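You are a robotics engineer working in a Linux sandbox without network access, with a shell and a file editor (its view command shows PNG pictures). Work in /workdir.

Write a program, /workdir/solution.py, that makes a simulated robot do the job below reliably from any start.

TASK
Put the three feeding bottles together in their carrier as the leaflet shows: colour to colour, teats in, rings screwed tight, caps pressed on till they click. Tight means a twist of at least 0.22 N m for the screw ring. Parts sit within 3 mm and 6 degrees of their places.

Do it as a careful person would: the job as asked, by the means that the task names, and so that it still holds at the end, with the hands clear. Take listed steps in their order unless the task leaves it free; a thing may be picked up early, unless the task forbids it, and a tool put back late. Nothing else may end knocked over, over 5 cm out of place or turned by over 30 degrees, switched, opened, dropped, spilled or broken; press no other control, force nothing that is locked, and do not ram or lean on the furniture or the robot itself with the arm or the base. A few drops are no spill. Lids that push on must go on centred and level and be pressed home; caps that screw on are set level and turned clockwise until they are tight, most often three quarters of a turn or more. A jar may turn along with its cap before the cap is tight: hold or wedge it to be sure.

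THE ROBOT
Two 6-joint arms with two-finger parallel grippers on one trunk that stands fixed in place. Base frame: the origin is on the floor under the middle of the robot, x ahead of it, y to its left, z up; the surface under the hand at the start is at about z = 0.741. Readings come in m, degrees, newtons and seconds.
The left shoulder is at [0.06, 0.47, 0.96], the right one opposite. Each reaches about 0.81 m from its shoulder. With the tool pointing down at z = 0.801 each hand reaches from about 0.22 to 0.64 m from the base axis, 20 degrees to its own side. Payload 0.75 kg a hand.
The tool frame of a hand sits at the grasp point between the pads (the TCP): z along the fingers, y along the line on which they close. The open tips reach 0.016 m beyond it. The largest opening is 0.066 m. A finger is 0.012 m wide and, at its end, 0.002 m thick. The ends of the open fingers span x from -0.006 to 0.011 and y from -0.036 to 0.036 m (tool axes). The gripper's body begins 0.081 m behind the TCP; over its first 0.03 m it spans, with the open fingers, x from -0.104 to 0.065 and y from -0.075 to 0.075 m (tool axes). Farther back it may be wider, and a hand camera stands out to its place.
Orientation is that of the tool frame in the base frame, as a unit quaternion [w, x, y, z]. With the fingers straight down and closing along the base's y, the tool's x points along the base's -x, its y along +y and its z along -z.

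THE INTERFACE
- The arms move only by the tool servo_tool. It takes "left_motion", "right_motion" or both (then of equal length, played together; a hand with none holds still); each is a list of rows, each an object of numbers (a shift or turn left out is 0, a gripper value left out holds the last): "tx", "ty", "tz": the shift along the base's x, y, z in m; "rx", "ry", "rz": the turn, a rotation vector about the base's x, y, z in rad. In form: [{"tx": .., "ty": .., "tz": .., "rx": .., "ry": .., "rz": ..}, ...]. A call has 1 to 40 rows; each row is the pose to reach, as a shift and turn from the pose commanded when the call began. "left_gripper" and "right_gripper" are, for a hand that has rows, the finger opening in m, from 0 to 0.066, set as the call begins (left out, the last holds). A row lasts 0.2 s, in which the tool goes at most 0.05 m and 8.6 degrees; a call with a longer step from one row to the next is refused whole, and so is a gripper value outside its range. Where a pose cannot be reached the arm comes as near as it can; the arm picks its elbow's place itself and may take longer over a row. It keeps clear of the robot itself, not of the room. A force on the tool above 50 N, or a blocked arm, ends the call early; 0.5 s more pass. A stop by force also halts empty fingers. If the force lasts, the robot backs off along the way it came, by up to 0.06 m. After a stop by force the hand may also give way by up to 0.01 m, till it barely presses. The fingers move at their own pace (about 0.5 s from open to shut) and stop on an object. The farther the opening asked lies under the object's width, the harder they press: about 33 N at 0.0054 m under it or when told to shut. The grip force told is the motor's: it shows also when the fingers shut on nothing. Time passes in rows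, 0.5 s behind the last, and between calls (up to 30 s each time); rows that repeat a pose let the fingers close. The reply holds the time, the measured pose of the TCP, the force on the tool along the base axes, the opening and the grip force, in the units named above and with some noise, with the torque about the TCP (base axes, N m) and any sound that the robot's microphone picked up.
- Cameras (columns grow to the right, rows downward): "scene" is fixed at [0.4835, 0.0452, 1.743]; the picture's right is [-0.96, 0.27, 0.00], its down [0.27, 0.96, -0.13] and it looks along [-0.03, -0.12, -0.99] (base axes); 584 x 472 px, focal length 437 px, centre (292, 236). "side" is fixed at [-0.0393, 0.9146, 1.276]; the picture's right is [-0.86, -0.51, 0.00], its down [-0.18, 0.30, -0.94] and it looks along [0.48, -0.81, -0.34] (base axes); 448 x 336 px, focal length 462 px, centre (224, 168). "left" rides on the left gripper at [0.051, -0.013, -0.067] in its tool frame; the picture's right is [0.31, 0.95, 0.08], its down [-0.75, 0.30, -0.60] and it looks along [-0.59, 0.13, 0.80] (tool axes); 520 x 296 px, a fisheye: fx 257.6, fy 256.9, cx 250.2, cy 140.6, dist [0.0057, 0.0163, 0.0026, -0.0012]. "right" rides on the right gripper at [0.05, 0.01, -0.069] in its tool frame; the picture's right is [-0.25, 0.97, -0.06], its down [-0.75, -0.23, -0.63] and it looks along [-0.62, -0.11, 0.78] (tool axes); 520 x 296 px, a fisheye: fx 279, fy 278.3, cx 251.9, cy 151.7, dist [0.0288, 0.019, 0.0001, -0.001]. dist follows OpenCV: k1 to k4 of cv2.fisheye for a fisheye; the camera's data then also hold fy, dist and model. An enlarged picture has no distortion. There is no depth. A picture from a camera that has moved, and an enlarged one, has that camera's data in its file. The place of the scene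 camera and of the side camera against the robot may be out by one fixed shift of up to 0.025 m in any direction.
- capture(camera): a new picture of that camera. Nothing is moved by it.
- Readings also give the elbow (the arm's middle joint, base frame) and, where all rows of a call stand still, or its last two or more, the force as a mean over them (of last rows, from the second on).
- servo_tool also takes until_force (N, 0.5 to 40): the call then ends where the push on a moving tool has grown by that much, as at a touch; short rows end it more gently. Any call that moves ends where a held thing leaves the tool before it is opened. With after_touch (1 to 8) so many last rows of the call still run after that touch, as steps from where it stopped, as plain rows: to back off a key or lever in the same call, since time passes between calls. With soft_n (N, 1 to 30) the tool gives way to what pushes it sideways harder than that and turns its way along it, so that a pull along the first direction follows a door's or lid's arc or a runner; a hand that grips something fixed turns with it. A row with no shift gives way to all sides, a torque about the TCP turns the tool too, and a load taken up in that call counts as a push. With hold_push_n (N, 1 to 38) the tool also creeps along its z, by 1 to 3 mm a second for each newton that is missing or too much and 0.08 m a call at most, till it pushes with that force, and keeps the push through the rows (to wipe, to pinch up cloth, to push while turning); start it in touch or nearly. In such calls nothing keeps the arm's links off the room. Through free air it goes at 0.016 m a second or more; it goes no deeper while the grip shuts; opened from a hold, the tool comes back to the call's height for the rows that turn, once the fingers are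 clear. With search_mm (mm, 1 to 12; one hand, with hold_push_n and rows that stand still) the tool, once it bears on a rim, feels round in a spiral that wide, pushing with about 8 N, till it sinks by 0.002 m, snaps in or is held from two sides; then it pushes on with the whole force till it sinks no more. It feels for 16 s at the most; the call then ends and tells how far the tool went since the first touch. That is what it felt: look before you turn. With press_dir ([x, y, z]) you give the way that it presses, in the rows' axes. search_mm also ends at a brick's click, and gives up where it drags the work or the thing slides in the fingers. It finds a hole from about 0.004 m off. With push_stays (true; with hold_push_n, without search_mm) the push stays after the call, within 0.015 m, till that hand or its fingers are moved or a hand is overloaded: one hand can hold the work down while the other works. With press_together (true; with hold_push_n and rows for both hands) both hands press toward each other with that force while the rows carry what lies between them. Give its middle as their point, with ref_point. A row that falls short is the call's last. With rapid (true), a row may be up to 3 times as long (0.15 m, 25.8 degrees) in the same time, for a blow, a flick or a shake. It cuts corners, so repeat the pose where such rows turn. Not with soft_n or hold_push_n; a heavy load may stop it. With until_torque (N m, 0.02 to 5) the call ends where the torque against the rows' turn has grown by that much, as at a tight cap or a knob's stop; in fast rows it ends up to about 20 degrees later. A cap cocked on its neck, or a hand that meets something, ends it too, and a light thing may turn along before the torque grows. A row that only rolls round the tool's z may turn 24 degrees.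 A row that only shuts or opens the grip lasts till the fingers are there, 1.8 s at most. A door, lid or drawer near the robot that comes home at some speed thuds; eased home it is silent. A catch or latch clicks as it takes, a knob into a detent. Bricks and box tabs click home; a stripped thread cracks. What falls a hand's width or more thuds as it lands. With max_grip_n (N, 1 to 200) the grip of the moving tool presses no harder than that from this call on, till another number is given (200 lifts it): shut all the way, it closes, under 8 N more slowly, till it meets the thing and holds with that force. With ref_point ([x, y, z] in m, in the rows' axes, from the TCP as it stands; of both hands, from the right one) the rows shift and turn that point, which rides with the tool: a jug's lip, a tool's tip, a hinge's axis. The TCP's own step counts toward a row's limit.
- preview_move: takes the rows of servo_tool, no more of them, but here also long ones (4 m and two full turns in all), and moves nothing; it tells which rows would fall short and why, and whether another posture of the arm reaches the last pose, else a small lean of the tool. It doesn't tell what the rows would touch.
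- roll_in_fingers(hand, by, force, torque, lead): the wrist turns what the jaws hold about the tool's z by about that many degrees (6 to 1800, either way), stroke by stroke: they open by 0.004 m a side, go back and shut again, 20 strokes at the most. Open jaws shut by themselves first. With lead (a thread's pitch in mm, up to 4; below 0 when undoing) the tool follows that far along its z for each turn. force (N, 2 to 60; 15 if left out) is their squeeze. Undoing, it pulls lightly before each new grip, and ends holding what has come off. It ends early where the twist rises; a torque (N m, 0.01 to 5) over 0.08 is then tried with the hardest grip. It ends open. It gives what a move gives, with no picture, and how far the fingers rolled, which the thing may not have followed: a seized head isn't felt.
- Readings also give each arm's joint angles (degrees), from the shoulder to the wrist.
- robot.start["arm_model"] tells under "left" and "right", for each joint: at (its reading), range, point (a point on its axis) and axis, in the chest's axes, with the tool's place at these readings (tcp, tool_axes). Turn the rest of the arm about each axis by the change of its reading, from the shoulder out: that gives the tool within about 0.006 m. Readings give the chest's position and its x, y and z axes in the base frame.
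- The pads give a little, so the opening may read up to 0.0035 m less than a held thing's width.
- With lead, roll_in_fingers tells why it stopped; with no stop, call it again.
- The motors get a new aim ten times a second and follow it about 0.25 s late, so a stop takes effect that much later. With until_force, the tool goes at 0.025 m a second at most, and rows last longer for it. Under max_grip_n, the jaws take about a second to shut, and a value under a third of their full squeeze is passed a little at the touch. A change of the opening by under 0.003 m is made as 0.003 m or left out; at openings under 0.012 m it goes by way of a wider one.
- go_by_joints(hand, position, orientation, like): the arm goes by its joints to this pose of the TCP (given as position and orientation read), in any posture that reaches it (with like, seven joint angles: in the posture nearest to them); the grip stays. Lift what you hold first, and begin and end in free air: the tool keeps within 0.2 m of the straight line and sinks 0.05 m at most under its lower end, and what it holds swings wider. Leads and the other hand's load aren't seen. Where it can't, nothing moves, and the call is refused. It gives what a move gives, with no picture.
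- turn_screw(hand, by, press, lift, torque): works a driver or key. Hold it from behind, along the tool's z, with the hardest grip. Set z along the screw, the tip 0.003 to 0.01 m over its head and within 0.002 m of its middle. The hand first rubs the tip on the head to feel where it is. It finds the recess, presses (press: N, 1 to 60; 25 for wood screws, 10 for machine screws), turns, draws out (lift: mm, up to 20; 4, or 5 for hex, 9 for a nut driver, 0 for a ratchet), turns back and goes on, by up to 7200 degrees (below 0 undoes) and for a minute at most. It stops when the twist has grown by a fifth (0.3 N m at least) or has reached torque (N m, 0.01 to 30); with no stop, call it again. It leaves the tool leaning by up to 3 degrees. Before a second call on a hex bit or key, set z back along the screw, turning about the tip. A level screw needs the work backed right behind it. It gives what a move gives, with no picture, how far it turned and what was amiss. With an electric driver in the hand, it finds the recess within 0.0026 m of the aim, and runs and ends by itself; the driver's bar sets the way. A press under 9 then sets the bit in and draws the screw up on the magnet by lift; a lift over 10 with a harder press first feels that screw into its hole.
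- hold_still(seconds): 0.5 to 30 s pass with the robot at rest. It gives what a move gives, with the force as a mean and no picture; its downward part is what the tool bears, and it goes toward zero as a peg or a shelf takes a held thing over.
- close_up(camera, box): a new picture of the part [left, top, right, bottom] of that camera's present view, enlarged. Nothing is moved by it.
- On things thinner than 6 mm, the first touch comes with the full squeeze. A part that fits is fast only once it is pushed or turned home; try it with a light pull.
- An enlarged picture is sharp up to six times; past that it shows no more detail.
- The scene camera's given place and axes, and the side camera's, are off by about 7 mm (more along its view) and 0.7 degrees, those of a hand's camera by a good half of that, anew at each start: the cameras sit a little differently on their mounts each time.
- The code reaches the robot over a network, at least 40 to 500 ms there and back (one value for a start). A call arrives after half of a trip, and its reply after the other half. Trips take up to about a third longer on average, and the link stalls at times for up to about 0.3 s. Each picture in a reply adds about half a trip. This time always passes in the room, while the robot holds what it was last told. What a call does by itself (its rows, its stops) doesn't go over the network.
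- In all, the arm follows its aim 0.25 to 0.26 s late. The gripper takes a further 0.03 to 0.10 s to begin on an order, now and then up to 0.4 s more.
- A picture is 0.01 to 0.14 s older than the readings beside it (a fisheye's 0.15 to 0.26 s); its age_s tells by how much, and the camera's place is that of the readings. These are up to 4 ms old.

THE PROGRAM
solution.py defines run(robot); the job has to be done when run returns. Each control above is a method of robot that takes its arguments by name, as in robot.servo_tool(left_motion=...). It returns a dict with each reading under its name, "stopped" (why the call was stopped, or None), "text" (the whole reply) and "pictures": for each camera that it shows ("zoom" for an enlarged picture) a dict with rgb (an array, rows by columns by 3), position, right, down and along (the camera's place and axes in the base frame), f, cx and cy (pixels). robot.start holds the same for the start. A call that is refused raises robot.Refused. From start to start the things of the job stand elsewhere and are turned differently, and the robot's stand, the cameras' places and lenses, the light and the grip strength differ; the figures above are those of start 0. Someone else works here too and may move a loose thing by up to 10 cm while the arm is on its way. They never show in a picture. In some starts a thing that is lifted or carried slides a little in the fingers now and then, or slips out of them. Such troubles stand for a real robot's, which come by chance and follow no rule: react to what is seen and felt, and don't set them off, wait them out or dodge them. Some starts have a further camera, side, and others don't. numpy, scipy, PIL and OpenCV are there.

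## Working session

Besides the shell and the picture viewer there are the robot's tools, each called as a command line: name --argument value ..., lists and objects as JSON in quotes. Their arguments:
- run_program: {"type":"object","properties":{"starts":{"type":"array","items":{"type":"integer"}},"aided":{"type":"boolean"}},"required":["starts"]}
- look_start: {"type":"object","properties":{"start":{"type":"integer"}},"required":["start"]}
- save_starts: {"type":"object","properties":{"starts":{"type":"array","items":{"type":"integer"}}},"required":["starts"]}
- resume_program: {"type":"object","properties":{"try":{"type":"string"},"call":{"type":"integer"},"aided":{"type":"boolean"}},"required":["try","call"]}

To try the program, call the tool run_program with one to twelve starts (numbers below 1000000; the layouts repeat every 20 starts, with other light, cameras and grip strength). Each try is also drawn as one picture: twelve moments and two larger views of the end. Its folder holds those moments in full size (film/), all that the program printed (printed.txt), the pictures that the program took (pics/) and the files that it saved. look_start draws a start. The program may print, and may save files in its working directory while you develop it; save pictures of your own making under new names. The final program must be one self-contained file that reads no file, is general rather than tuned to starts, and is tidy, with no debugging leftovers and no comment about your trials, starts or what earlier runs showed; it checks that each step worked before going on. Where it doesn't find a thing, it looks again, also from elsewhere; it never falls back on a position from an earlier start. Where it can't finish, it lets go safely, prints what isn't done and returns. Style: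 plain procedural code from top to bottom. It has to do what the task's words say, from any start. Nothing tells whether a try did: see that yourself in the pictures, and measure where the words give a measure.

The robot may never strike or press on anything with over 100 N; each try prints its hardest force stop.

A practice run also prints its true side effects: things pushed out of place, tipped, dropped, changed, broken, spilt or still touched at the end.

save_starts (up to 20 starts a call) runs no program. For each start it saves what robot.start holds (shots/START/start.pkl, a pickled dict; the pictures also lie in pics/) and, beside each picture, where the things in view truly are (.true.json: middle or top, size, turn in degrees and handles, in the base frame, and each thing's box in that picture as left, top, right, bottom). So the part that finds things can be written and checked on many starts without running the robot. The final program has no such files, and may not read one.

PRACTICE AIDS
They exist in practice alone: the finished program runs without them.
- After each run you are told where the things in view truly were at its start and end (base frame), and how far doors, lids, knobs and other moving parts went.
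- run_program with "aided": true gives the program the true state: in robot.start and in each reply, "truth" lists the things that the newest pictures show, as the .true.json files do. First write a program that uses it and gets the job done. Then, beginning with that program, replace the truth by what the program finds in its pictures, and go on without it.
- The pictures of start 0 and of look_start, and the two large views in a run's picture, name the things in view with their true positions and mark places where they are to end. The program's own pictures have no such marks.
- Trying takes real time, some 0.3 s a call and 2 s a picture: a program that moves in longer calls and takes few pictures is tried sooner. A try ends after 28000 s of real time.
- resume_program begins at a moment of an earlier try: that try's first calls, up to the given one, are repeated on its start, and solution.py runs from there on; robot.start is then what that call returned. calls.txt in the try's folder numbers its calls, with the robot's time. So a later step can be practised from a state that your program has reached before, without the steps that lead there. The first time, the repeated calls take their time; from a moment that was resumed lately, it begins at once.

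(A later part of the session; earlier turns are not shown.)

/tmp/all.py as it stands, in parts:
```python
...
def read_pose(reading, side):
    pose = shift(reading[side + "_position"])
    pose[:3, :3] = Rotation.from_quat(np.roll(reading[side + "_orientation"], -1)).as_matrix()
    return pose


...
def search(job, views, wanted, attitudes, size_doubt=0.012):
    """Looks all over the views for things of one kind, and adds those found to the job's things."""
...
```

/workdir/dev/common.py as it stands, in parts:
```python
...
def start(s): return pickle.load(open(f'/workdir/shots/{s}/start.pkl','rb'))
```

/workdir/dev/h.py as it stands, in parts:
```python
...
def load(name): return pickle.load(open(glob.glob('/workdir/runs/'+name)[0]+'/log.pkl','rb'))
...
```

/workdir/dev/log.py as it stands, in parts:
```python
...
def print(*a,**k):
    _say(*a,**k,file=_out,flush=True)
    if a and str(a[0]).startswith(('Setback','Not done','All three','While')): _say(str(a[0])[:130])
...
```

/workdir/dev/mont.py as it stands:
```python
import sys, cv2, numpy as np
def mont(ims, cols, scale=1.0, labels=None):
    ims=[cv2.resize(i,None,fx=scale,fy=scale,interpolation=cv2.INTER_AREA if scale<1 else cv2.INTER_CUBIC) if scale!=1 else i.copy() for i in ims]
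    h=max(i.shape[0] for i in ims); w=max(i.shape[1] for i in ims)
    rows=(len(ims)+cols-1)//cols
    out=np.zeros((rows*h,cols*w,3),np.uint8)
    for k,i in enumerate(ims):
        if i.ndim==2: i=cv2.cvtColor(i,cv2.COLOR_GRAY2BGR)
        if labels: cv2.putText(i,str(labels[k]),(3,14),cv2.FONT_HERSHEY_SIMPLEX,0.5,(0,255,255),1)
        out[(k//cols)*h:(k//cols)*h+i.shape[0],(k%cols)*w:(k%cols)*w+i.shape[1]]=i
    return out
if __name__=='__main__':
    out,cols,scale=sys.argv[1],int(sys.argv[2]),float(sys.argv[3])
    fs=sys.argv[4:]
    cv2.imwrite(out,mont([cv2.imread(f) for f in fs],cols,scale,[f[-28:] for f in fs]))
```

View /workdir/start0/pics/000_side.png

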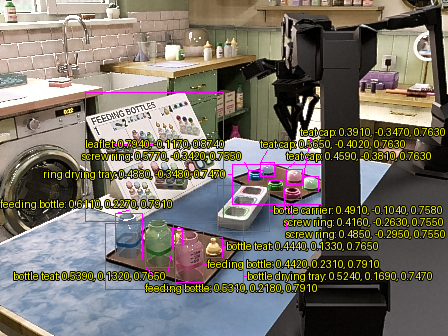

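View /workdir/start0/pics/000_scene.png

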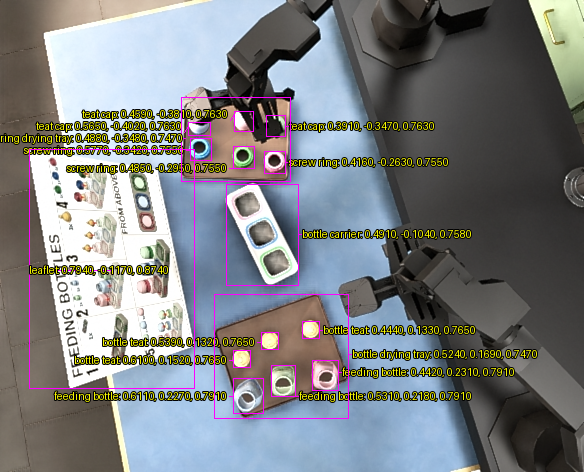

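```bash
cd /workdir && cp solution.py /tmp/sol_dbg.py && cat > solution.py <<'EOF'
import numpy as np, pickle
def run(robot):
    p=np.array(robot.start['left_position']); out=[]
    for z in (0.77,0.85,0.95,1.05):
        for y in (-0.1,-0.05,0,0.05,0.1,0.15,0.2,0.25,0.3):
            rows=[dict(tx=float(x-p[0]),ty=float(y-p[1]),tz=float(z-p[2])) for x in np.arange(0.28,-0.02,-0.01)]
            try: r=robot.preview_move(left_motion=rows)
            except robot.Refused as e: r={'text':'REF '+str(e)}
            out.append((z,y,r['text']))
    pickle.dump(out,open('prev.pkl','wb'))
    print(out[2][2][:1500])
EOF
```

```text
(no output)
```

run_program --starts '[0]' --aided true

```text
start 0: the program ran to its end; ended at 13 s after 36 calls; force stops 0; side effects: none; picture: runs/028_start0/film.png
truly, at the start (base frame, m): bottle carrier middle [0.491, -0.104, 0.758], turned 100.0 degrees; feeding bottle middle [0.442, 0.231, 0.791], turned -113.0 degrees; bottle teat middle [0.444, 0.133, 0.765], turned -44.0 degrees; feeding bottle middle [0.611, 0.227, 0.791], turned 16.0 degrees; bottle teat middle [0.539, 0.132, 0.765], turned -121.0 degrees; feeding bottle middle [0.531, 0.218, 0.791], turned -9.0 degrees; bottle teat middle [0.61, 0.152, 0.765], turned 26.0 degrees; screw ring middle [0.416, -0.263, 0.755], turned 132.0 degrees; teat cap middle [0.459, -0.381, 0.763], turned 7.0 degrees; screw ring middle [0.577, -0.342, 0.755], turned -103.0 degrees; teat cap middle [0.565, -0.402, 0.763], turned 146.0 degrees; screw ring middle [0.485, -0.295, 0.755], turned 117.0 degrees; teat cap middle [0.391, -0.347, 0.763], turned 66.0 degrees; ring drying tray middle [0.488, -0.348, 0.747], turned -107.0 degrees; bottle drying tray middle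 [0.524, 0.169, 0.747], turned -87.0 degrees; leaflet middle [0.794, -0.117, 0.874], turned -92.0 degrees
truly, at the end (base frame, m): bottle carrier middle [0.491, -0.104, 0.758], turned 100.0 degrees; feeding bottle middle [0.442, 0.231, 0.791], turned -113.0 degrees; bottle teat middle [0.444, 0.133, 0.765], turned -44.0 degrees; feeding bottle middle [0.611, 0.227, 0.791], turned 16.0 degrees; bottle teat middle [0.539, 0.132, 0.765], turned -121.0 degrees; feeding bottle middle [0.531, 0.218, 0.791], turned -9.0 degrees; bottle teat middle [0.61, 0.152, 0.765], turned 26.0 degrees; screw ring middle [0.416, -0.263, 0.755], turned 132.0 degrees; teat cap middle [0.459, -0.381, 0.763], turned 7.0 degrees; screw ring middle [0.577, -0.342, 0.755], turned -103.0 degrees; teat cap middle [0.565, -0.402, 0.763], turned 146.0 degrees; screw ring middle [0.485, -0.295, 0.755], turned 117.0 degrees; teat cap middle [0.391, -0.347, 0.763], turned 66.0 degrees; ring drying tray middle [0.488, -0.348, 0.747], turned -107.0 degrees; bottle drying tray middle [0.524, 0.169, 0.747], turned -87.0 degrees; leaflet middle [0.794, -0.117, 0.874], turned -92.0 degrees
left hand would fall short: row 9, 10, 11, 12, 13, 14, 15, 16, 17, 18, 19, 20, 21, 22, 23, 24, 25, 26, 27, 28, 29, 30, 31 (row 9: the arm would meet the robot's body; short by 0.006 m and 0.0 degrees; no clear posture reaches the last pose from here)
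```

```bash
cd /workdir && python3 -c "
import pickle,re
for z,y,t in pickle.load(open('runs/028_start0/prev.pkl','rb')):
    m=re.search(r'\(row (\d+): ([^;]*); short by ([\d.]+)',t)
    print(z,y,'x=%.3f'%(0.28-0.01*(int(m[1])-1)+float(m[3])) if m else t[:80], m[2] if m else '')
"; python3 - <<'EOF'
import pickle
L=pickle.load(open('/workdir/runs/027_start107/log.pkl','rb'))
for i,(n,k,r) in enumerate(L):
    if 'body' in r.get('text',''): print(i,r['text'][:700]); print(r['left_position'],r['right_position']); print()
EOF
```

```text
0.77 -0.1 x=0.299 joint 2 at its end (1 is at the shoulder)
0.77 -0.05 x=0.206 the arm would meet the robot's body
0.77 0 x=0.206 the arm would meet the robot's body
0.77 0.05 x=0.206 the arm would meet the robot's body
0.77 0.1 x=0.206 the arm would meet the robot's body
0.77 0.15 x=0.206 the arm would meet the robot's body
0.77 0.2 x=0.207 the arm would meet the robot's body
0.77 0.25 x=0.207 the arm would meet the robot's body
0.77 0.3 x=0.207 the arm would meet the robot's body
0.85 -0.1 x=0.311 the arm is stretched
0.85 -0.05 every row is in reach 
0.85 0 every row is in reach 
0.85 0.05 every row is in reach 
0.85 0.1 every row is in reach 
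0.85 0.15 every row is in reach 
0.85 0.2 every row is in reach 
0.85 0.25 every row is in reach 
0.85 0.3 every row is in reach 
0.95 -0.1 x=0.340 the arm is stretched
0.95 -0.05 every row is in reach 
0.95 0 every row is in reach 
0.95 0.05 every row is in reach 
0.95 0.1 every row is in reach 
0.95 0.15 every row is in reach 
0.95 0.2 every row is in reach 
0.95 0.25 every row is in reach 
0.95 0.3 every row is in reach 
1.05 -0.1 x=0.370 the arm is stretched
1.05 -0.05 x=0.318 the arm is stretched
1.05 0 every row is in reach 
1.05 0.05 every row is in reach 
1.05 0.1 every row is in reach 
1.05 0.15 every row is in reach 
1.05 0.2 every row is in reach 
1.05 0.25 every row is in reach 
1.05 0.3 every row is in reach 
48 t: 120.5
left_position: [0.2336, 0.0851, 0.7808]
left_orientation: [0.109, 0.435, 0.893, -0.044]
left_wrist_force: [4.9, -5.0, -8.2]
left_torque: [-0.18, 0.44, -0.07]
left_finger_gap: 0.0172
left_grip_force: 32.8
left_joint angles: [67.9, 25.9, 0.0, 113.8, -9.8, 28.1, 24.1]
left_elbow: [0.1291, 0.2989, 1.2039]
left hand out of reach, approached as far as the arm can: row 10 (row 10: the arm would meet the robot's body; short by 0.003 m and 0.0 degrees)
right_position: [0.1577, -0.3406, 0.9972]
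right_orientation: [-0.004, -0.493, 0.869, -0.032]
right_wrist_force: [2.5, 3.1, 0.7]
right_torque: [0.09, -0.14, 0.02]
right_finger_gap: 0.066
right_grip_force: 0.0
right_joint angles: [56.7, -36.0, 0
[0.2336, 0.0851, 0.7808] [0.1577, -0.3406, 0.9972]

49 t: 121.3
left_position: [0.2336, 0.0851, 0.7808]
left_orientation: [0.109, 0.435, 0.893, -0.044]
left_wrist_force: [4.2, -4.5, -6.3]
left_torque: [-0.11, 0.48, -0.05]
left_finger_gap: 0.0172
left_grip_force: 33.0
left_joint angles: [67.9, 25.9, 0.0, 113.8, -9.8, 28.1, 24.1]
left_elbow: [0.1291, 0.2989, 1.2039]
left hand out of reach, approached as far as the arm can: row 1 (row 1: the arm would meet the robot's body; short by 0.007 m and 1.0 degrees)
right_position: [0.1577, -0.3406, 0.9972]
right_orientation: [-0.004, -0.493, 0.869, -0.032]
right_wrist_force: [1.9, 2.5, 0.6]
right_torque: [0.12, -0.18, 0.04]
right_finger_gap: 0.066
right_grip_force: 0.1
right_joint angles: [56.7, -36.0, 0.0
[0.2336, 0.0851, 0.7808] [0.1577, -0.3406, 0.9972]

51 t: 123.9
left_position: [0.2448, 0.0902, 0.7808]
left_orientation: [0.107, 0.428, 0.897, -0.043]
left_wrist_force: [1.0, -0.3, -1.0]
left_torque: [0.02, -0.04, -0.04]
left_finger_gap: 0.0452
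left_grip_force: 0.1
left_joint angles: [66.1, 25.9, 0.0, 113.7, -9.1, 28.2, 22.6]
left_elbow: [0.1349, 0.301, 1.2042]
right_position: [0.1576, -0.3405, 0.9971]
right_orientation: [-0.004, -0.493, 0.869, -0.032]
right_wrist_force: [-0.5, -0.5, -0.4]
right_torque: [-0.02, -0.06, -0.01]
right_finger_gap: 0.066
right_grip_force: 0.1
right_joint angles: [56.7, -36.0, 0.0, 133.9, -3.1, 84.2, -2.1]
right_elbow: [-0.0102, -0.5769, 1.2379]
left joints allow a turn about the tool's z of: [200.0, -150.0]
chest pos
[0.2448, 0.0902, 0.7808] [0.1576, -0.3405, 0.9971]
```

```bash
cd /workdir && python3 - <<'EOF'
import pickle,re
for s in (104,105,106,107,108):
  L=pickle.load(open('/workdir/runs/027_start%d/log.pkl'%s,'rb'))
  for i,(n,k,r) in enumerate(L):
    if 'body' in r.get('text',''): 
        print(s,i,[l[:200] for l in r['text'].split('\n') if 'body' in l], r['left_position'],r['left_orientation'],r['right_position'],r['right_orientation'],r['left_wrist_force'],r['right_wrist_force'])
        T=[x for n,k,rr in L[i:i+8] for x in rr.get('truth') or [] if x['name']=='bottle carrier']
        print('   ',T[0]['centre'],T[0]['yaw']) if T else 0
EOF
grep -h slide runs/027*/out.txt | cut -c1-150
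```

```text
104 48 ["left hand out of reach, approached as far as the arm can: row 7 (row 7: the arm would meet the robot's body; short by 0.006 m and 0.0 degrees)"] [0.2313, 0.0812, 0.7713] [0.108, 0.513, 0.849, -0.063] [0.1557, -0.342, 0.9795] [-0.012, -0.492, 0.87, -0.019] [4.6, -6.7, -5.3] [2.2, 3.2, 1.2]
    [0.301, 0.019, 0.755] 119.0
104 52 ["left hand out of reach, approached as far as the arm can: row 3 (row 3: the arm would meet the robot's body; short by 0.007 m and 0.0 degrees)"] [0.2158, 0.1071, 0.8251] [0.109, 0.512, 0.85, -0.064] [0.1556, -0.342, 0.9795] [-0.012, -0.492, 0.87, -0.019] [4.0, -4.4, -2.9] [3.1, 2.6, 0.7]
    [0.301, 0.02, 0.755] 119.0
105 47 ["right hand out of reach, approached as far as the arm can: row 8 (row 8: the arm would meet the robot's body; short by 0.014 m and 1.0 degrees)"] [0.1573, 0.3283, 0.9821] [0.009, 0.461, 0.887, -0.001] [0.2824, -0.042, 0.7674] [0.298, -0.156, 0.941, 0.034] [1.9, -2.7, 1.1] [3.7, 3.8, -2.2]
    [0.268, 0.001, 0.749] -71.0
105 50 ["right hand out of reach, approached as far as the arm can: row 1 (row 1: the arm would meet the robot's body; short by 0.008 m and 0.0 degrees)"] [0.1573, 0.3283, 0.9821] [0.008, 0.461, 0.887, 0.0] [0.2793, -0.0415, 0.7672] [0.296, -0.156, 0.942, 0.035] [1.0, -2.6, 1.2] [3.2, 7.3, -5.3]
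    [0.268, 0.001, 0.749] -71.0
105 51 ["right hand out of reach, approached as far as the arm can: row 2 (row 2: the arm would meet the robot's body; short by 0.011 m and 0.0 degrees)"] [0.1573, 0.3283, 0.9821] [0.008, 0.461, 0.887, 0.0] [0.2797, -0.0428, 0.7781] [0.298, -0.156, 0.941, 0.032] [1.7, -2.2, 1.0] [2.6, 6.1, -4.7]
    [0.268, 0.001, 0.749] -71.0
105 53 ["right hand out of reach, approached as far as the arm can: row 1 (row 1: the arm would meet the robot's body; short by 0.007 m and 0.0 degrees)"] [0.1573, 0.3283, 0.9821] [0.008, 0.461, 0.887, 0.0] [0.2796, -0.0429, 0.7781] [0.298, -0.157, 0.941, 0.033] [2.5, -1.8, 0.8] [2.1, 5.8, -5.9]
    [0.268, 0.001, 0.749] -71.0
105 61 ["right hand out of reach, approached as far as the arm can: row 1 (row 1: the arm would meet the robot's body; short by 0.005 m and 0.0 degrees)"] [0.5584, 0.2542, 0.8852] [0.082, 0.029, 0.996, -0.001] [0.2796, -0.0429, 0.7781] [0.298, -0.157, 0.941, 0.033] [0.1, -0.5, -4.5] [2.7, 4.8, -4.8]
    [0.268, 0.001, 0.749] -71.0
105 63 ["right hand out of reach, approached as far as the arm can: row 1 (row 1: the arm would meet the robot's body; short by 0.005 m and 0.0 degrees)"] [0.5584, 0.2542, 0.8853] [0.082, 0.029, 0.996, -0.001] [0.2797, -0.0432, 0.7863] [0.298, -0.156, 0.941, 0.034] [0.9, 0.1, -3.5] [2.3, 5.5, -4.2]
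    [0.268, 0.001, 0.749] -71.0
106 51 ["left hand out of reach, approached as far as the arm can: row 2 (row 2: the arm would meet the robot's body; short by 0.009 m and 0.0 degrees)"] [0.2455, 0.0864, 0.7839] [0.199, 0.486, 0.846, -0.095] [0.1621, -0.3322, 0.9832] [0.002, -0.495, 0.869, -0.012] [1.8, -4.9, -5.6] [2.2, 2.3, 0.4]
    [0.289, 0.017, 0.753] -50.0
107 48 ["left hand out of reach, approached as far as the arm can: row 10 (row 10: the arm would meet the robot's body; short by 0.003 m and 0.0 degrees)"] [0.2336, 0.0851, 0.7808] [0.109, 0.435, 0.893, -0.044] [0.1577, -0.3406, 0.9972] [-0.004, -0.493, 0.869, -0.032] [4.9, -5.0, -8.2] [2.5, 3.1, 0.7]
    [0.303, 0.032, 0.767] -54.0
107 49 ["left hand out of reach, approached as far as the arm can: row 1 (row 1: the arm would meet the robot's body; short by 0.007 m and 1.0 degrees)"] [0.2336, 0.0851, 0.7808] [0.109, 0.435, 0.893, -0.044] [0.1577, -0.3406, 0.9972] [-0.004, -0.493, 0.869, -0.032] [4.2, -4.5, -6.3] [1.9, 2.5, 0.6]
    [0.303, 0.032, 0.767] -54.0
107 51 ["stopped in row 1 (left hand): the arm was blocked (hand on the robot's body); the commanded pose is now the measured one"] [0.2448, 0.0902, 0.7808] [0.107, 0.428, 0.897, -0.043] [0.1576, -0.3405, 0.9971] [-0.004, -0.493, 0.869, -0.032] [1.0, -0.3, -1.0] [-0.5, -0.5, -0.4]
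    [0.303, 0.032, 0.767] -54.0
108 47 ["left hand out of reach, approached as far as the arm can: row 7 (row 7: the arm would meet the robot's body; short by 0.011 m and 0.0 degrees)"] [0.3399, 0.0251, 0.7657] [-0.013, 0.97, 0.031, 0.242] [0.1513, -0.3304, 0.9831] [-0.007, -0.456, 0.89, 0.011] [5.0, -6.5, -2.7] [2.9, 2.8, 1.0]
    [0.419, -0.013, 0.751] -179.0
108 48 ["left hand out of reach, approached as far as the arm can: row 1 (row 1: the arm would meet the robot's body; short by 0.007 m and 0.0 degrees)"] [0.3399, 0.0251, 0.7657] [-0.013, 0.97, 0.031, 0.242] [0.1513, -0.3304, 0.9831] [-0.007, -0.456, 0.89, 0.011] [4.0, -6.4, -2.5] [2.4, 2.7, 1.2]
    [0.419, -0.013, 0.751] -179.0
108 52 ["left hand out of reach, approached as far as the arm can: row 6 (row 6: the arm would meet the robot's body; short by 0.002 m and 3.0 degrees)"] [0.3093, 0.0201, 0.8457] [-0.062, 0.917, 0.033, 0.392] [0.1513, -0.3304, 0.9831] [-0.007, -0.456, 0.89, 0.011] [-0.8, 0.6, 2.9] [1.6, 2.4, 1.3]
    [0.418, -0.012, 0.751] -179.0
   slide [-311.2  -26.1] 0 work 0.17 overlap [0. 0. 0. 0. 0. 0. 0. 0. 0. 0. 0. 0.]
   slide [-343.7   56.3] -15 work 0.11 overlap [0. 0. 0. 0. 0. 0. 0. 0. 0. 0. 0. 0.]
   slide [-284.6   14.6] -45 work 0.12 overlap [0. 0. 0. 0. 0. 0. 0. 0. 0. 0. 0. 0.]
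   slide [-223.2   30.8] 15 work 0.23 overlap [0. 0. 0. 0. 0. 0. 0. 0. 0. 0. 0. 0.]
   slide [-279.4  -70.6] 0 work 0.17 overlap [0. 0. 0. 0. 0. 0. 0. 0. 0. 0. 0. 0.]
   slide [-120.8  -26.2] 0 work 0.17 overlap [0. 0. 0. 0. 0. 0. 0. 0. 0. 0. 0. 0.]
```

```bash
cd /workdir && cat > solution.py <<'EOF'
import numpy as np, pickle
def run(robot):
    p=np.array(robot.start['left_position']); out=[]
    for x in (0.19,0.15,0.1,0.05,0.0):
        for y in (0,0.15,0.3):
            rows=[dict(tx=float(x-p[0]),ty=float(y-p[1]),tz=float(z-p[2])) for z in np.arange(0.87,0.72,-0.005)]
            try: r=robot.preview_move(left_motion=rows)
            except robot.Refused as e: r={'text':'REF '+str(e)}
            out.append((x,y,r['text']))
    pickle.dump(out,open('prev.pkl','wb'))
EOF
```

```text
(no output)
```

run_program --starts '[0]' --aided true

```text
start 0: the program ran to its end; ended at 5 s after 15 calls; force stops 0; side effects: none; picture: runs/029_start0/film.png
truly, at the start (base frame, m): bottle carrier middle [0.491, -0.104, 0.758], turned 100.0 degrees; feeding bottle middle [0.442, 0.231, 0.791], turned -113.0 degrees; bottle teat middle [0.444, 0.133, 0.765], turned -44.0 degrees; feeding bottle middle [0.611, 0.227, 0.791], turned 16.0 degrees; bottle teat middle [0.539, 0.132, 0.765], turned -121.0 degrees; feeding bottle middle [0.531, 0.218, 0.791], turned -9.0 degrees; bottle teat middle [0.61, 0.152, 0.765], turned 26.0 degrees; screw ring middle [0.416, -0.263, 0.755], turned 132.0 degrees; teat cap middle [0.459, -0.381, 0.763], turned 7.0 degrees; screw ring middle [0.577, -0.342, 0.755], turned -103.0 degrees; teat cap middle [0.565, -0.402, 0.763], turned 146.0 degrees; screw ring middle [0.485, -0.295, 0.755], turned 117.0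 degrees; teat cap middle [0.391, -0.347, 0.763], turned 66.0 degrees; ring drying tray middle [0.488, -0.348, 0.747], turned -107.0 degrees; bottle drying tray middle [0.524, 0.169, 0.747], turned -87.0 degrees; leaflet middle [0.794, -0.117, 0.874], turned -92.0 degrees
truly, at the end (base frame, m): bottle carrier middle [0.491, -0.104, 0.758], turned 100.0 degrees; feeding bottle middle [0.442, 0.231, 0.791], turned -113.0 degrees; bottle teat middle [0.444, 0.133, 0.765], turned -44.0 degrees; feeding bottle middle [0.611, 0.227, 0.791], turned 16.0 degrees; bottle teat middle [0.539, 0.132, 0.765], turned -121.0 degrees; feeding bottle middle [0.531, 0.218, 0.791], turned -9.0 degrees; bottle teat middle [0.61, 0.152, 0.765], turned 26.0 degrees; screw ring middle [0.416, -0.263, 0.755], turned 132.0 degrees; teat cap middle [0.459, -0.381, 0.763], turned 7.0 degrees; screw ring middle [0.577, -0.342, 0.755], turned -103.0 degrees; teat cap middle [0.565, -0.402, 0.763], turned 146.0 degrees; screw ring middle [0.485, -0.295, 0.755], turned 117.0 degrees; teat cap middle [0.391, -0.347, 0.763], turned 66.0 degrees; ring drying tray middle [0.488, -0.348, 0.747], turned -107.0 degrees; bottle drying tray middle [0.524, 0.169, 0.747], turned -87.0 degrees; leaflet middle [0.794, -0.117, 0.874], turned -92.0 degrees
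```

```bash
cd /workdir && python3 -c "
import pickle,re
for x,y,t in pickle.load(open('runs/029_start0/prev.pkl','rb')):
    m=re.search(r'\(row (\d+): ([^;]*); short by ([\d.]+)',t)
    print(x,y,'z=%.3f'%(0.87-0.005*(int(m[1])-1)+float(m[3])) if m else t[:80], m[2] if m else '')
"; ls runs/027_start105/film | head -20; ls runs/027_start105/pics | head
```

```text
0.19 0 z=0.823 the arm would meet the robot's body
0.19 0.15 z=0.823 the arm would meet the robot's body
0.19 0.3 z=0.826 the arm would meet the robot's body
0.15 0 z=0.845 the arm would meet the robot's body
0.15 0.15 z=0.845 the arm would meet the robot's body
0.15 0.3 z=0.845 the arm would meet the robot's body
0.1 0 z=0.845 the arm would meet the robot's body
0.1 0.15 z=0.845 the arm would meet the robot's body
0.1 0.3 z=0.845 the arm would meet the robot's body
0.05 0 z=0.845 the arm would meet the robot's body
0.05 0.15 z=0.845 the arm would meet the robot's body
0.05 0.3 z=0.844 the arm would meet the robot's body
0.0 0 z=0.845 the arm would meet the robot's body
0.0 0.15 z=0.845 the arm would meet the robot's body
0.0 0.3 z=0.844 the arm would meet the robot's body
00_0s.png
01_42s.png
02_67s.png
03_109s.png
04_149s.png
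05_188s.png
06_262s.png
07_324s.png
08_456s.png
09_614s.png
10_668s.png
11_716s.png
000_left.json
000_left.png
000_right.json
000_right.png
000_scene.json
000_scene.png
000_side.json
000_side.png
004_scene.json
004_scene.png
```

```bash
cd /workdir && cat > /tmp/t.py <<'EOF'
import sys; sys.path.insert(0,'dev')
from h import *
for s in (106,105):
  L=load('027_start%d'%s); print('start',s); k=0
  for i,(n,kw,r) in enumerate(L):
    for side in('left','right'):
      if n=='servo_tool' and side+'_motion' in kw and 0.04<r[side+'_finger_gap']<0.056 and r[side+'_grip_force']>20:
        P=read_pose(r,side)
        if 'until_torque' in kw or any('until_torque' in x[1] for x in L[i-1:i+2]):
            k+=1
            if k<48: print(i,side[0],'n%2d'%len(kw[side+'_motion']),'roll %4.0f'%r[side+'_joint angles'][6],'Tz %.2f  tau7 %.2f'%(r[side+'_torque'][2],-P[:3,2]@r[side+'_torque']),'F',np.round(r[side+'_wrist_force']),'pos',(P[:3,3]*1000).round(),'STOP' if r['stopped'] else '',kw.get('until_torque','') and '%.2f'%kw['until_torque'])
EOF
python3 /tmp/t.py
```

```text
start 106
247 l n 1 roll  166 Tz 0.05  tau7 0.04 F [ 1. -2.  6.] pos [238.  64. 854.]  
248 l n27 roll    0 Tz 0.08  tau7 0.06 F [ 2. -3.  9.] pos [239.  66. 852.]  0.14
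249 l n27 roll -166 Tz 0.06  tau7 0.06 F [-0.  3. 10.] pos [239.  65. 851.]  0.14
250 l n 1 roll -166 Tz 0.06  tau7 0.06 F [-1.  2.  3.] pos [239.  65. 851.]  
258 l n 1 roll  167 Tz 0.04  tau7 0.05 F [-1.  4.  1.] pos [238.  66. 849.]  
259 l n27 roll    0 Tz 0.04  tau7 0.04 F [-1.  1.  8.] pos [241.  64. 848.]  0.14
260 l n27 roll -162 Tz 0.50  tau7 0.49 F [ 0. -3.  9.] pos [236.  62. 846.]  0.14
261 l n 1 roll -162 Tz 0.37  tau7 0.37 F [ 0. -2.  1.] pos [237.  62. 846.]  
282 l n 3 roll  167 Tz 0.03  tau7 0.05 F [-0.  1. 18.] pos [237.  62. 853.]  
283 l n40 roll  166 Tz 0.08  tau7 0.09 F [0. 2. 3.] pos [237.  62. 853.] STOP 0.33
284 l n 2 roll  166 Tz 0.12  tau7 0.11 F [ 2. -4. 15.] pos [237.  62. 853.]  
285 l n40 roll  166 Tz 0.06  tau7 0.07 F [-0.  3.  2.] pos [237.  62. 853.] STOP 0.24
286 l n 3 roll  166 Tz 0.13  tau7 0.11 F [ 1. -2. 19.] pos [237.  62. 853.]  
287 l n40 roll  166 Tz 0.04  tau7 0.05 F [0. 2. 2.] pos [237.  62. 853.] STOP 0.23
288 l n 3 roll  166 Tz 0.14  tau7 0.15 F [-0.  1. 17.] pos [237.  62. 853.]  
289 l n40 roll  146 Tz 0.71  tau7 0.71 F [ 2. -2. 13.] pos [238.  63. 848.]  0.22
290 l n 4 roll  145 Tz 0.77  tau7 0.77 F [ 1. -2. 13.] pos [238.  63. 848.]  0.22
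291 l n 1 roll  145 Tz 0.50  tau7 0.49 F [ 1. -2.  1.] pos [238.  63. 848.]  
326 r n 1 roll -166 Tz -0.05  tau7 -0.05 F [0. 1. 5.] pos [254.  -2. 854.]  
327 r n27 roll   -0 Tz -0.01  tau7 -0.02 F [-2. -4. 11.] pos [255.  -3. 852.]  0.14
328 r n27 roll  165 Tz 0.10  tau7 0.11 F [ 1.  3. 14.] pos [255.  -2. 851.]  0.14
329 r n 1 roll  166 Tz 0.03  tau7 0.03 F [-2. -5.  1.] pos [255.  -2. 851.]  
338 r n 3 roll -167 Tz 0.02  tau7 0.02 F [-2. -6. 21.] pos [255.  -2. 849.]  
339 r n40 roll -142 Tz 0.09  tau7 0.09 F [-4. -6. 19.] pos [255.  -2. 849.]  0.34
340 r n 3 roll -142 Tz 0.01  tau7 0.02 F [-0.  1. 23.] pos [255.  -2. 849.]  0.34
341 r n27 roll   24 Tz 0.08  tau7 0.08 F [ 0. -2.  9.] pos [256.  -3. 847.]  0.14
342 r n24 roll  118 Tz -0.04  tau7 -0.04 F [0. 3. 3.] pos [254.  -3. 847.] STOP 0.14
343 r n 3 roll  117 Tz -0.04  tau7 -0.03 F [ 0.  1. 21.] pos [254.  -2. 846.]  
344 r n40 roll  130 Tz 0.10  tau7 0.10 F [ 0. -1.  6.] pos [255.  -3. 846.] STOP 0.40
345 r n 3 roll  130 Tz 0.09  tau7 0.09 F [ 0.  2. 15.] pos [255.  -3. 846.]  
346 r n40 roll  130 Tz 0.09  tau7 0.09 F [ 0. -1.  6.] pos [255.  -3. 846.] STOP 0.27
347 r n 3 roll  130 Tz 0.15  tau7 0.14 F [-2. -4. 12.] pos [255.  -3. 846.]  
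348 r n40 roll  130 Tz 0.06  tau7 0.06 F [2. 1. 5.] pos [255.  -3. 846.] STOP 0.21
349 r n 2 roll  130 Tz 0.09  tau7 0.09 F [ 1.  3. 14.] pos [255.  -3. 846.]  
350 r n40 roll  130 Tz 0.05  tau7 0.05 F [1. 4. 5.] pos [255.  -3. 846.] STOP 0.27
351 r n 3 roll  130 Tz 0.05  tau7 0.06 F [ 0.  0. 15.] pos [255.  -3. 846.]  
352 r n40 roll  149 Tz 0.76  tau7 0.76 F [ 2.  5. 12.] pos [254.   2. 845.]  0.31
353 r n 4 roll  151 Tz 0.72  tau7 0.72 F [ 2.  8. 13.] pos [255.   2. 846.]  0.31
354 r n 1 roll  152 Tz 0.36  tau7 0.36 F [ 5.  9. -2.] pos [256.   2. 846.]  
390 r n 1 roll -166 Tz -0.05  tau7 -0.05 F [-1. -1.  4.] pos [268. -79. 854.]  
391 r n27 roll   -1 Tz 0.06  tau7 0.06 F [-1. -1. 11.] pos [268. -79. 853.]  0.14
392 r n27 roll  166 Tz 0.01  tau7 0.01 F [-0.  0. 13.] pos [268. -79. 851.]  0.14
393 r n 1 roll  165 Tz -0.02  tau7 -0.01 F [0. 4. 3.] pos [268. -79. 852.]  
401 r n 1 roll -166 Tz 0.04  tau7 0.04 F [1. 2. 5.] pos [267. -80. 850.]  
402 r n27 roll   -0 Tz 0.02  tau7 0.02 F [-1. -3. 10.] pos [268. -79. 848.]  0.14
403 r n27 roll   48 Tz -0.11  tau7 -0.11 F [ 1. -0.  4.] pos [268. -79. 848.] STOP 0.14
404 r n 3 roll   48 Tz -0.02  tau7 -0.03 F [-0. -1. 13.] pos [268. -79. 848.]  
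start 105
287 l n 1 roll  166 Tz 0.00  tau7 -0.00 F [ 2. -2.  3.] pos [240.  68. 855.]  
288 l n27 roll  143 Tz -0.08  tau7 -0.08 F [-1.  4.  2.] pos [241.  68. 855.] STOP 0.14
289 l n 3 roll  143 Tz -0.04  tau7 -0.04 F [-1.  4. 18.] pos [240.  68. 854.]  
290 l n40 roll  119 Tz 0.08  tau7 0.08 F [ 1. -1. 18.] pos [240.  68. 854.]  0.40
291 l n 3 roll  118 Tz 0.02  tau7 0.02 F [ 2. -2. 18.] pos [240.  68. 854.]  0.40
292 l n27 roll  -47 Tz 0.11  tau7 0.11 F [ 1. -2.  7.] pos [240.  67. 853.]  0.14
293 l n 2 roll  -48 Tz 0.09  tau7 0.09 F [ 2. -5. 17.] pos [240.  67. 852.]  
294 l n40 roll  -71 Tz 0.11  tau7 0.11 F [ 1. -0. 16.] pos [240.  67. 852.]  0.27
295 l n 3 roll  -72 Tz 0.07  tau7 0.07 F [ 0. -1. 16.] pos [240.  67. 852.]  0.27
296 l n18 roll -167 Tz 0.07  tau7 0.07 F [ 1. -1.  6.] pos [241.  68. 851.]  0.14
297 l n 1 roll -167 Tz 0.05  tau7 0.05 F [ 1.  1. -2.] pos [241.  68. 852.]  
305 l n 1 roll  166 Tz -0.01  tau7 -0.01 F [-0. -1.  2.] pos [241.  68. 852.]  
306 l n27 roll  100 Tz -0.10  tau7 -0.10 F [-1.  2.  1.] pos [241.  68. 852.] STOP 0.14
307 l n 2 roll  100 Tz 0.01  tau7 0.01 F [-0.  3. 22.] pos [241.  68. 851.]  
308 l n40 roll   76 Tz 0.04  tau7 0.04 F [ 1.  2. 22.] pos [241.  67. 851.]  0.35
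309 l n 3 roll   76 Tz 0.06  tau7 0.06 F [-2.  4. 21.] pos [241.  67. 851.]  0.35
310 l n27 roll  -90 Tz 0.09  tau7 0.09 F [-0. -1. 14.] pos [241.  66. 850.]  0.14
311 l n16 roll -166 Tz 0.12  tau7 0.12 F [ 1. -2. 12.] pos [240.  67. 849.]  0.14
312 l n 1 roll -166 Tz 0.06  tau7 0.07 F [0. 2. 1.] pos [240.  67. 849.]  
321 l n 2 roll  166 Tz 0.05  tau7 0.05 F [-1.  2. 19.] pos [240.  68. 850.]  
322 l n40 roll  142 Tz 0.01  tau7 0.01 F [-0. -1. 21.] pos [241.  67. 850.]  0.31
323 l n 3 roll  141 Tz 0.08  tau7 0.08 F [-2.  4. 21.] pos [241.  67. 850.]  0.31
324 l n27 roll  132 Tz -0.04  tau7 -0.04 F [-2.  3.  5.] pos [241.  67. 850.] STOP 0.14
325 l n 2 roll  132 Tz 0.00  tau7 -0.00 F [ 0. -1. 13.] pos [241.  67. 850.]  
326 l n40 roll  108 Tz 0.07  tau7 0.07 F [ 0.  1. 16.] pos [241.  67. 850.]  0.36
327 l n 4 roll  107 Tz -0.01  tau7 -0.01 F [ 1. -2. 16.] pos [241.  67. 850.]  0.36
328 l n27 roll  -57 Tz 0.29  tau7 0.29 F [ 1.  6. 10.] pos [249.  73. 848.]  0.14
329 l n 5 roll  -58 Tz 0.24  tau7 0.23 F [ 2.  7. 22.] pos [248.  72. 848.]  
330 l n40 roll  -81 Tz 0.20  tau7 0.20 F [ 8.  3. 10.] pos [244.  68. 843.]  0.12
331 l n 5 roll  -82 Tz 0.27  tau7 0.27 F [ 7.  2. 11.] pos [245.  68. 843.]  0.12
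363 l n 1 roll  166 Tz 0.01  tau7 0.01 F [ 0. -1.  4.] pos [231.  -5. 855.]  
```

```bash
cd /workdir && cat > /tmp/t.py <<'EOF'
import pickle,glob
for f in sorted(glob.glob('runs/0[12]*/log.pkl')):
    if int(f[5:8])<18: continue
    L=pickle.load(open(f,'rb'))
    for i,(n,k,r) in enumerate(L):
        s=r.get('stopped') or ''
        if (s and 'torque' not in s) or r.get('heard'):
            side='left' if 'left_motion' in k else 'right'
            print(f[5:17],i,s[:110],'|',r.get('heard'),r.get(side+'_position'),r.get(side+'_finger_gap'),r.get(side+'_wrist_force'))
EOF
python3 /tmp/t.py; grep -h -E '^ \(' runs/027_start106/out.txt | cut -c1-170 | head -24
```

```text
019_start100 14 stopped in row 1 (right hand): the force on the tool passed its limit at 55 N (the readings are from after the | None [0.3034, -0.0516, 0.7575] 0.0 [-1.2, -2.3, -0.5]
020_start100 47 stopped in row 5 (right hand): the force on the tool passed its limit at 50 N (the readings are from after the | None [0.4297, -0.1161, 0.7781] 0.0162 [-13.5, -9.1, 5.4]
023_start100 24 stopped in row 7 (left hand): the held thing left the tool; the commanded pose is now the measured one | None [0.3123, 0.1202, 0.8876] 0.0 [0.1, 0.2, 0.6]
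024_start103 191  | thud [0.2436, -0.0585, 0.8646] 0.0658 [-0.4, -1.0, -1.0]
027_start105 332 stopped in row 4 (left hand): the held thing left the tool; the commanded pose is now the measured one | None [0.2291, 0.0651, 0.8355] 0.0 [-0.8, 2.2, -0.5]
027_start105 364 stopped in row 12 (left hand): the held thing left the tool; the commanded pose is now the measured one | None [0.2125, -0.0108, 0.8522] 0.0 [0.6, -4.2, 0.8]
027_start107 51 stopped in row 1 (left hand): the arm was blocked (hand on the robot's body); the commanded pose is now the me | None [0.2448, 0.0902, 0.7808] 0.0452 [1.0, -0.3, -1.0]
 (0.9 -1.3 10.9|3) (0.1 0.3 6.0|2) (0.2 -0.6 0.9|2)
 (0.3 0.0 19.8|2) (0.1 0.6 14.9|2) (0.2 -0.2 10.1|2) (0.2 1.3 5.2|2) (0.1 0.3 0.0|3)
 (0.1 0.3 20.0|3) (0.1 0.1 14.4|3) (0.4 0.3 10.2|3) (0.4 0.2 4.2|3) (0.2 0.4 1.0|3) (0.2 0.3 0.5|5)
 (-0.6 -0.5 9.3|3) (-0.7 -0.1 4.9|2) (-0.8 0.6 -1.1|2)
 (-1.2 0.7 17.9|2) (-0.8 0.7 13.9|2) (0.1 0.5 8.4|1) (0.2 -0.7 4.0|3) (0.0 0.2 0.2|2)
 (0.0 0.2 20.2|2) (0.4 0.0 14.9|2) (0.6 0.1 9.9|1) (1.0 -0.1 5.1|2) (0.9 0.4 0.5|3)
 (-0.6 1.2 21.3|2) (0.1 0.0 17.4|3) (0.3 -0.2 12.6|3) (0.1 0.8 7.3|3) (0.8 0.8 2.7|3) (1.5 0.7 -0.5|2)
 (1.6 0.8 18.5|2) (1.1 1.4 13.8|2) (0.4 0.2 9.9|2) (0.3 -0.4 5.5|3) (1.2 -1.0 3.1|7) (-0.1 0.2 -0.7|2)
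 (-0.1 0.2 19.3|2) (0.1 -0.1 14.1|2) (0.1 0.3 9.5|2) (0.4 0.9 3.5|1) (0.9 0.3 0.5|4)
 (0.3 -0.3 9.1|2) (0.1 -0.2 4.7|2) (-0.2 0.3 -0.4|3)
 (-0.3 0.5 16.5|3) (-0.1 0.1 11.8|2) (0.1 0.1 7.1|3) (0.3 0.4 1.0|3) (0.5 0.1 -0.8|4)
 (0.9 -1.3 10.9|2) (-0.1 0.1 6.3|2) (0.6 -0.1 1.8|3) (0.4 0.2 -0.3|2)
 (0.5 0.0 17.3|2) (0.5 0.8 13.3|3) (1.0 0.4 7.8|2) (1.5 0.2 3.6|3) (2.1 -0.6 2.6|8) (2.4 -1.3 2.3|9)
 (0.5 -0.5 10.2|1) (1.0 -0.6 5.8|2) (0.5 0.3 0.6|2)
 (0.8 -0.1 17.6|2) (1.0 0.7 12.8|2) (1.2 0.5 8.2|2) (1.7 0.1 4.1|2) (1.8 0.2 0.4|3)
 (1.3 -1.1 8.4|2) (0.9 -1.0 5.0|2) (0.7 -0.0 0.0|2)
 (0.6 0.6 17.1|2) (0.3 1.5 13.3|3) (-0.0 0.0 7.8|2) (-0.1 0.0 3.1|3) (0.1 0.1 0.4|3)
 (-0.7 -1.4 9.5|2) (-0.4 -1.4 5.4|2) (-1.0 0.3 0.9|3)
 (-1.0 1.4 7.4|2) (-0.6 0.4 1.4|3) (-0.5 0.6 0.6|3)
 (-0.4 -0.4 10.0|2) (0.5 -1.1 5.3|3) (0.5 0.1 0.1|3)
 (0.7 0.4 9.7|2) (1.1 -0.4 5.1|2) (1.1 -0.3 0.1|2)
 (1.6 0.8 17.0|2) (1.3 -0.1 11.6|2) (1.1 -0.1 6.0|3) (-0.8 0.4 1.3|2) (-0.9 0.3 0.5|2)
 (-1.2 -0.1 8.6|2) (-1.2 0.3 4.2|3) (-0.4 0.5 0.7|2)
 (-0.5 -1.7 7.5|2) (-0.2 -0.9 2.7|2) (-0.4 -0.0 -0.4|2)
```

```bash
cd /workdir && grep -n -A75 '\[328\]' runs/027_start105/out.txt | cut -c1-160 | grep -v '^[0-9]*- (' | head -60
```

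```text
190:      [328] push 7 roll 57 off[ 7.7  5.8 -0.   1.5  0.3  0.8] F[ 1.  6. 10.] T0.29 g48.3
191-      [329] push 20 roll 57 off[7.4 5.  0.1 1.1 0.3 1. ] F[ 2.  7. 22.] T0.24 g48.1
192-      [331] push 20 roll 82 off[ 4.   0.6 -5.1 -0.   0.5  1. ] F[ 7.  2. 11.] T0.27 g41.4
193-      [332] stopped: stopped in row 4 (left hand): the held thing left the tool; the commanded pose is now the measured one; heard: None
194-      [332] push 20 roll 85 off[-11.6  -2.   -7.3   0.7   1.   -0.7] F[-1.  2. -0.] T-0.04 g0.0
195-      [334] push 20 roll 110 off[ -2.6   8.5 -18.    2.6   1.   -0. ] F[-1.  1.  3.] T-0.02 g0.0
196-      [335] push 7 roll 167 off[ 0.8  1.3 -2.1  0.1  1.   1.2] F[0. 3. 2.] T-0.01 g0.0
197-      turned 997 E[44.8 23.4 -1.1] tilt 5/0
198-    #340 fit carrier+ sup 0.04 share 0.21 d[ 1.5 -3.9  0.   0.   0.   1.4] E[45.5 69.4 -0.2] tilt 0/0 yaw 31
199-Setback: the carrier isn't where it was
200-     at call 340
201-    #348 fit carrier+ sup 0.03 share 0.34 d[ -5.2 -13.3   0.    0.    0.   -1.1] E[31.2 69.4 -0.2] tilt 0/0 yaw 30
202-   carrier  next 0.19   ring 0.94#0 0.93#1 next 0.27   teat  next 0.47   bottle  next 0.35   cap 0.84#1 0.82#2 0.81#0 next 0.00 missing [('carrier', 'white'
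203-    #354 fit carrier+ sup 0.07 share 0.71 d[-0.8 -7.1  0.   0.   0.   0.7] E[24.3 67.6 -0.2] tilt 0/0 yaw 30
204-   carrier 0.61#0 next 0.25 missing []
205-==== pink ring call 354 t 627
206-    #357 fit carrier+ sup 0.67 share 0.29 d[ 0.1  0.7  0.   0.   0.  -0.6] E[-0.4 -0.  -0.2] tilt 0/0 yaw -0
207-    #357 fit ring sup 0.87 share 1.00 d[ 0.2 -0.1  0.2 -1.  -0.1 -0. ] E[-0.4 -0.5  1.1] tilt 0/1
208-      miss [ 0.2  0.3 -6.4] lean 1.0
209-    #359 fit carrier+ sup 0.50 share 0.17 d[ 1.8 -1.3  0.   0.   0.  -1.1] E[-2.  -1.6 -0.2] tilt 0/0 yaw -2
210-    #359 fit ring+ sup 0.54 share 1.00 d[ 0.   0.8 -1.2 -0.2  0.3  0. ] E[ 0.3 -3.1  6.2] tilt 0/0
212-      gap 49.2 force 33
213-      [364] stopped: stopped in row 12 (left hand): the held thing left the tool; the commanded pose is now the measured one; heard: None
214-      [364] push 7 roll -91 off[-18.8  -7.   -1.6  -0.4   0.8  -1.6] F[ 1. -4.  1.] T-0.01 g0.0
215-      [365] push 20 roll -91 off[-23.2  -7.7  -3.6   0.1   0.8  -2.2] F[-6. -1. 17.] T0.00 g0.0
216-      [367] push 20 roll -66 off[-21.   -7.6  -1.5  -0.1   0.7  -2. ] F[-12.   1.  20.] T0.05 g0.0
217-      [368] push 7 roll 102 off[35.1 18.8 -3.5  0.8  2.   5.8] F[-5. 10.  7.] T0.12 g0.0
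218-      [369] push 20 roll 102 off[27.3  8.5 -2.1  0.2 -0.7  2.6] F[ 3.  6. 14.] T0.21 g0.0
219-      [371] push 20 roll 128 off[-24.8  -6.2 -13.    0.9   2.   -1.5] F[-0.  0.  1.] T-0.05 g0.0
220-      [372] push 7 roll 166 off[ -0.3   3.9 -10.2   1.5   0.4   0. ] F[0. 0. 0.] T-0.04 g0.0
221-      turned 1330 E[-60.8  13.5  -0.4] tilt 0/0
222-    #377 fit carrier+ sup 0.06 share 0.20 d[ 3.3 -1.1  0.   0.   0.   0.5] E[-37.7  -2.8  -0.2] tilt 0/0 yaw 22
223-Setback: the carrier isn't where it was
224-     at call 377
225-Not done: pink ring, blue ring, green ring, pink cap, blue cap, green cap
```

```bash
cd /workdir && cp -r src src_bak2 && cat runs/027*/out.txt | python3 -c "
import sys,re,collections,numpy as np
d=collections.defaultdict(list)
for l in sys.stdin:
    m=re.search(r'fit (.*?) sup ([\d.]+) share ([\d.]+)',l)
    if m: d[m[1]].append((float(m[2]),float(m[3])))
for k,v in d.items():
    v=np.array(v); print(k,len(v),'sup',np.percentile(v[:,0],[0,5,25,50,100]).round(2),'share',np.percentile(v[:,1],[0,25,50]).round(2))
"; grep -A40 '==== pink cap' runs/027_start106/out.txt | cut -c1-150 | head -30
```

```text
carrier 27 sup [0.6  0.7  0.8  0.86 0.95] share [0.47 0.68 0.85]
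bottle 52 sup [0.53 0.62 0.7  0.75 0.85] share [0.2  0.4  0.51]
held bottle 49 sup [0.21 0.4  0.67 0.75 0.88] share [0.39 0.49 0.57]
carrier+ 68 sup [0.03 0.08 0.67 0.71 0.86] share [0.17 0.26 0.34]
teat 15 sup [0.67 0.7  0.78 0.81 0.93] share [0.57 0.6  0.64]
held teat 54 sup [0.56 0.64 0.73 0.77 0.91] share [0.4  0.48 0.51]
ring 14 sup [0.82 0.82 0.85 0.88 0.93] share [0.81 0.96 0.98]
held ring 16 sup [0.75 0.8  0.83 0.84 0.92] share [0.67 0.77 0.78]
teat+ 7 sup [0.56 0.56 0.58 0.61 0.71] share [0.19 0.24 0.55]
ring+ 19 sup [0.4  0.53 0.7  0.74 0.82] share [0.85 0.88 0.93]
cap 1 sup [0.87 0.87 0.87 0.87 0.87] share [1. 1. 1.]
held cap 10 sup [0.71 0.71 0.75 0.77 0.92] share [1. 1. 1.]
==== pink cap call 574 t 1167
   grasp right cost 0.35 tilt 29 strain 0.00 crowd 0.02 [  20.   51.   72.  -30.   36. -128.]
    #576 fit cap sup 0.87 share 1.00 d[-2.1  0.7  0.   0.   0.   0. ] E[-0.6 -0.7 -0.1] tilt 0/0
      [578]  off[ 0.1  0.8 -0.9 -0.   0.   0.1] F[-6. -1.  3.] T-0.07 g65.6
      gap 43.3 force 15
    #581 fit held cap sup 0.92 share 1.00 d[ 0.8  0.1 -0.8 -0.9  0.1 -0.3] E[-0.3 -0.7  0.4] tilt 1/2
   place cost 0.35 [ 56.  38.  77.  22.  44. 128.]
    #584 fit held cap sup 0.84 share 1.00 d[-0.1  0.   0.  -0.6 -0.  -0.2] E[0.6 0.1 0.2] tilt 1/1
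    #584 fit carrier+ sup 0.75 share 0.27 d[-0.2  0.8  0.   0.   0.  -1. ] E[ 0.2 -0.  -0. ] tilt 0/0 yaw -0
    #584 fit ring+ sup 0.78 share 0.94 d[-0.5  0.1  0.1 -0.  -0.1  0. ] E[ 0.7  0.5 -1.3] tilt 0/0
 (0.9 -1.1 8.0|1) (1.8 -0.7 5.0|3) (1.8 -0.5 0.1|3)
    #589 fit held cap sup 0.72 share 1.00 d[ 0.   0.   0.1 -0.4 -0.4 -0.2] E[ 0.4 -0.8  0.4] tilt 1/1
    #589 fit carrier+ sup 0.71 share 0.23 d[ 1.   0.   0.   0.   0.  -0.1] E[-0.3 -0.9 -0. ] tilt 0/0 yaw -0
 (2.3 0.4 17.0|3) (0.5 -0.2 12.2|2) (0.2 0.4 6.8|2) (0.6 1.1 4.2|4) (1.9 2.0 3.8|10)
    #594 fit held cap sup 0.76 share 1.00 d[-0.   0.1 -0.  -0.3 -0.3 -0.3] E[-0.2 -0.5  0.2] tilt 1/2
      down [-2.6  0.8  2.8] lean 1.3
   place cost 0.19 [ 56.  38.  77.  24.  44. 127.]
    #597 fit held cap sup 0.87 share 1.00 d[-0.   0.  -0.1 -0.4  0.  -0.2] E[ 0.1 -0.4  0.6] tilt 2/1
    #597 fit carrier+ sup 0.76 share 0.27 d[-0.4  0.   0.   0.   0.   0. ] E[-0.1 -0.5 -0. ] tilt 0/0 yaw -0
    #597 fit ring+ sup 0.74 share 0.94 d[-0.3 -0.   0.  -0.  -0.   0. ] E[ 0.7  0.3 -1.3] tilt 0/0
 (0.1 0.2 11.5|2) (0.1 -0.2 6.1|2) (-0.2 -0.3 0.4|2)
    #602 fit held cap sup 0.75 share 1.00 d[ 0.2  0.2 -0.  -0.4  0.2 -0.3] E[-0.4  0.3  1. ] tilt 3/1
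    #602 fit carrier+ sup 0.71 share 0.25 d[ 0.3 -0.3  0.   0.   0.  -0.3] E[-0.5 -0.6 -0. ] tilt 0/0 yaw -0
 (0.1 0.2 17.5|2) (0.5 0.6 13.7|3) (0.1 0.2 8.5|1) (0.3 -0.8 4.8|2) (1.4 0.7 4.6|7)
    #607 fit held cap sup 0.75 share 1.00 d[ 0.   0.   0.1 -0.2  0.2 -0.2] E[-0.2 -0.5  0. ] tilt 2/1
      down [-1.4  0.9  3.6] lean 1.1
   place cost 0.07 [ 55.  38.  76.  25.  46. 128.]
    #610 fit held cap sup 0.89 share 1.00 d[-0.2 -0.1 -0.  -0.2 -0.1 -0.2] E[-0.3  0.  -0.1] tilt 3/1
    #610 fit carrier+ sup 0.71 share 0.29 d[0.2 0.5 0.  0.  0.  0.3] E[-0.2 -1.  -0. ] tilt 0/0 yaw -0
    #610 fit ring+ sup 0.76 share 0.92 d[ 0.3 -0.1 -0.1  0.   0.1  0. ] E[ 0.1 -0.5 -1.4] tilt 0/0
```

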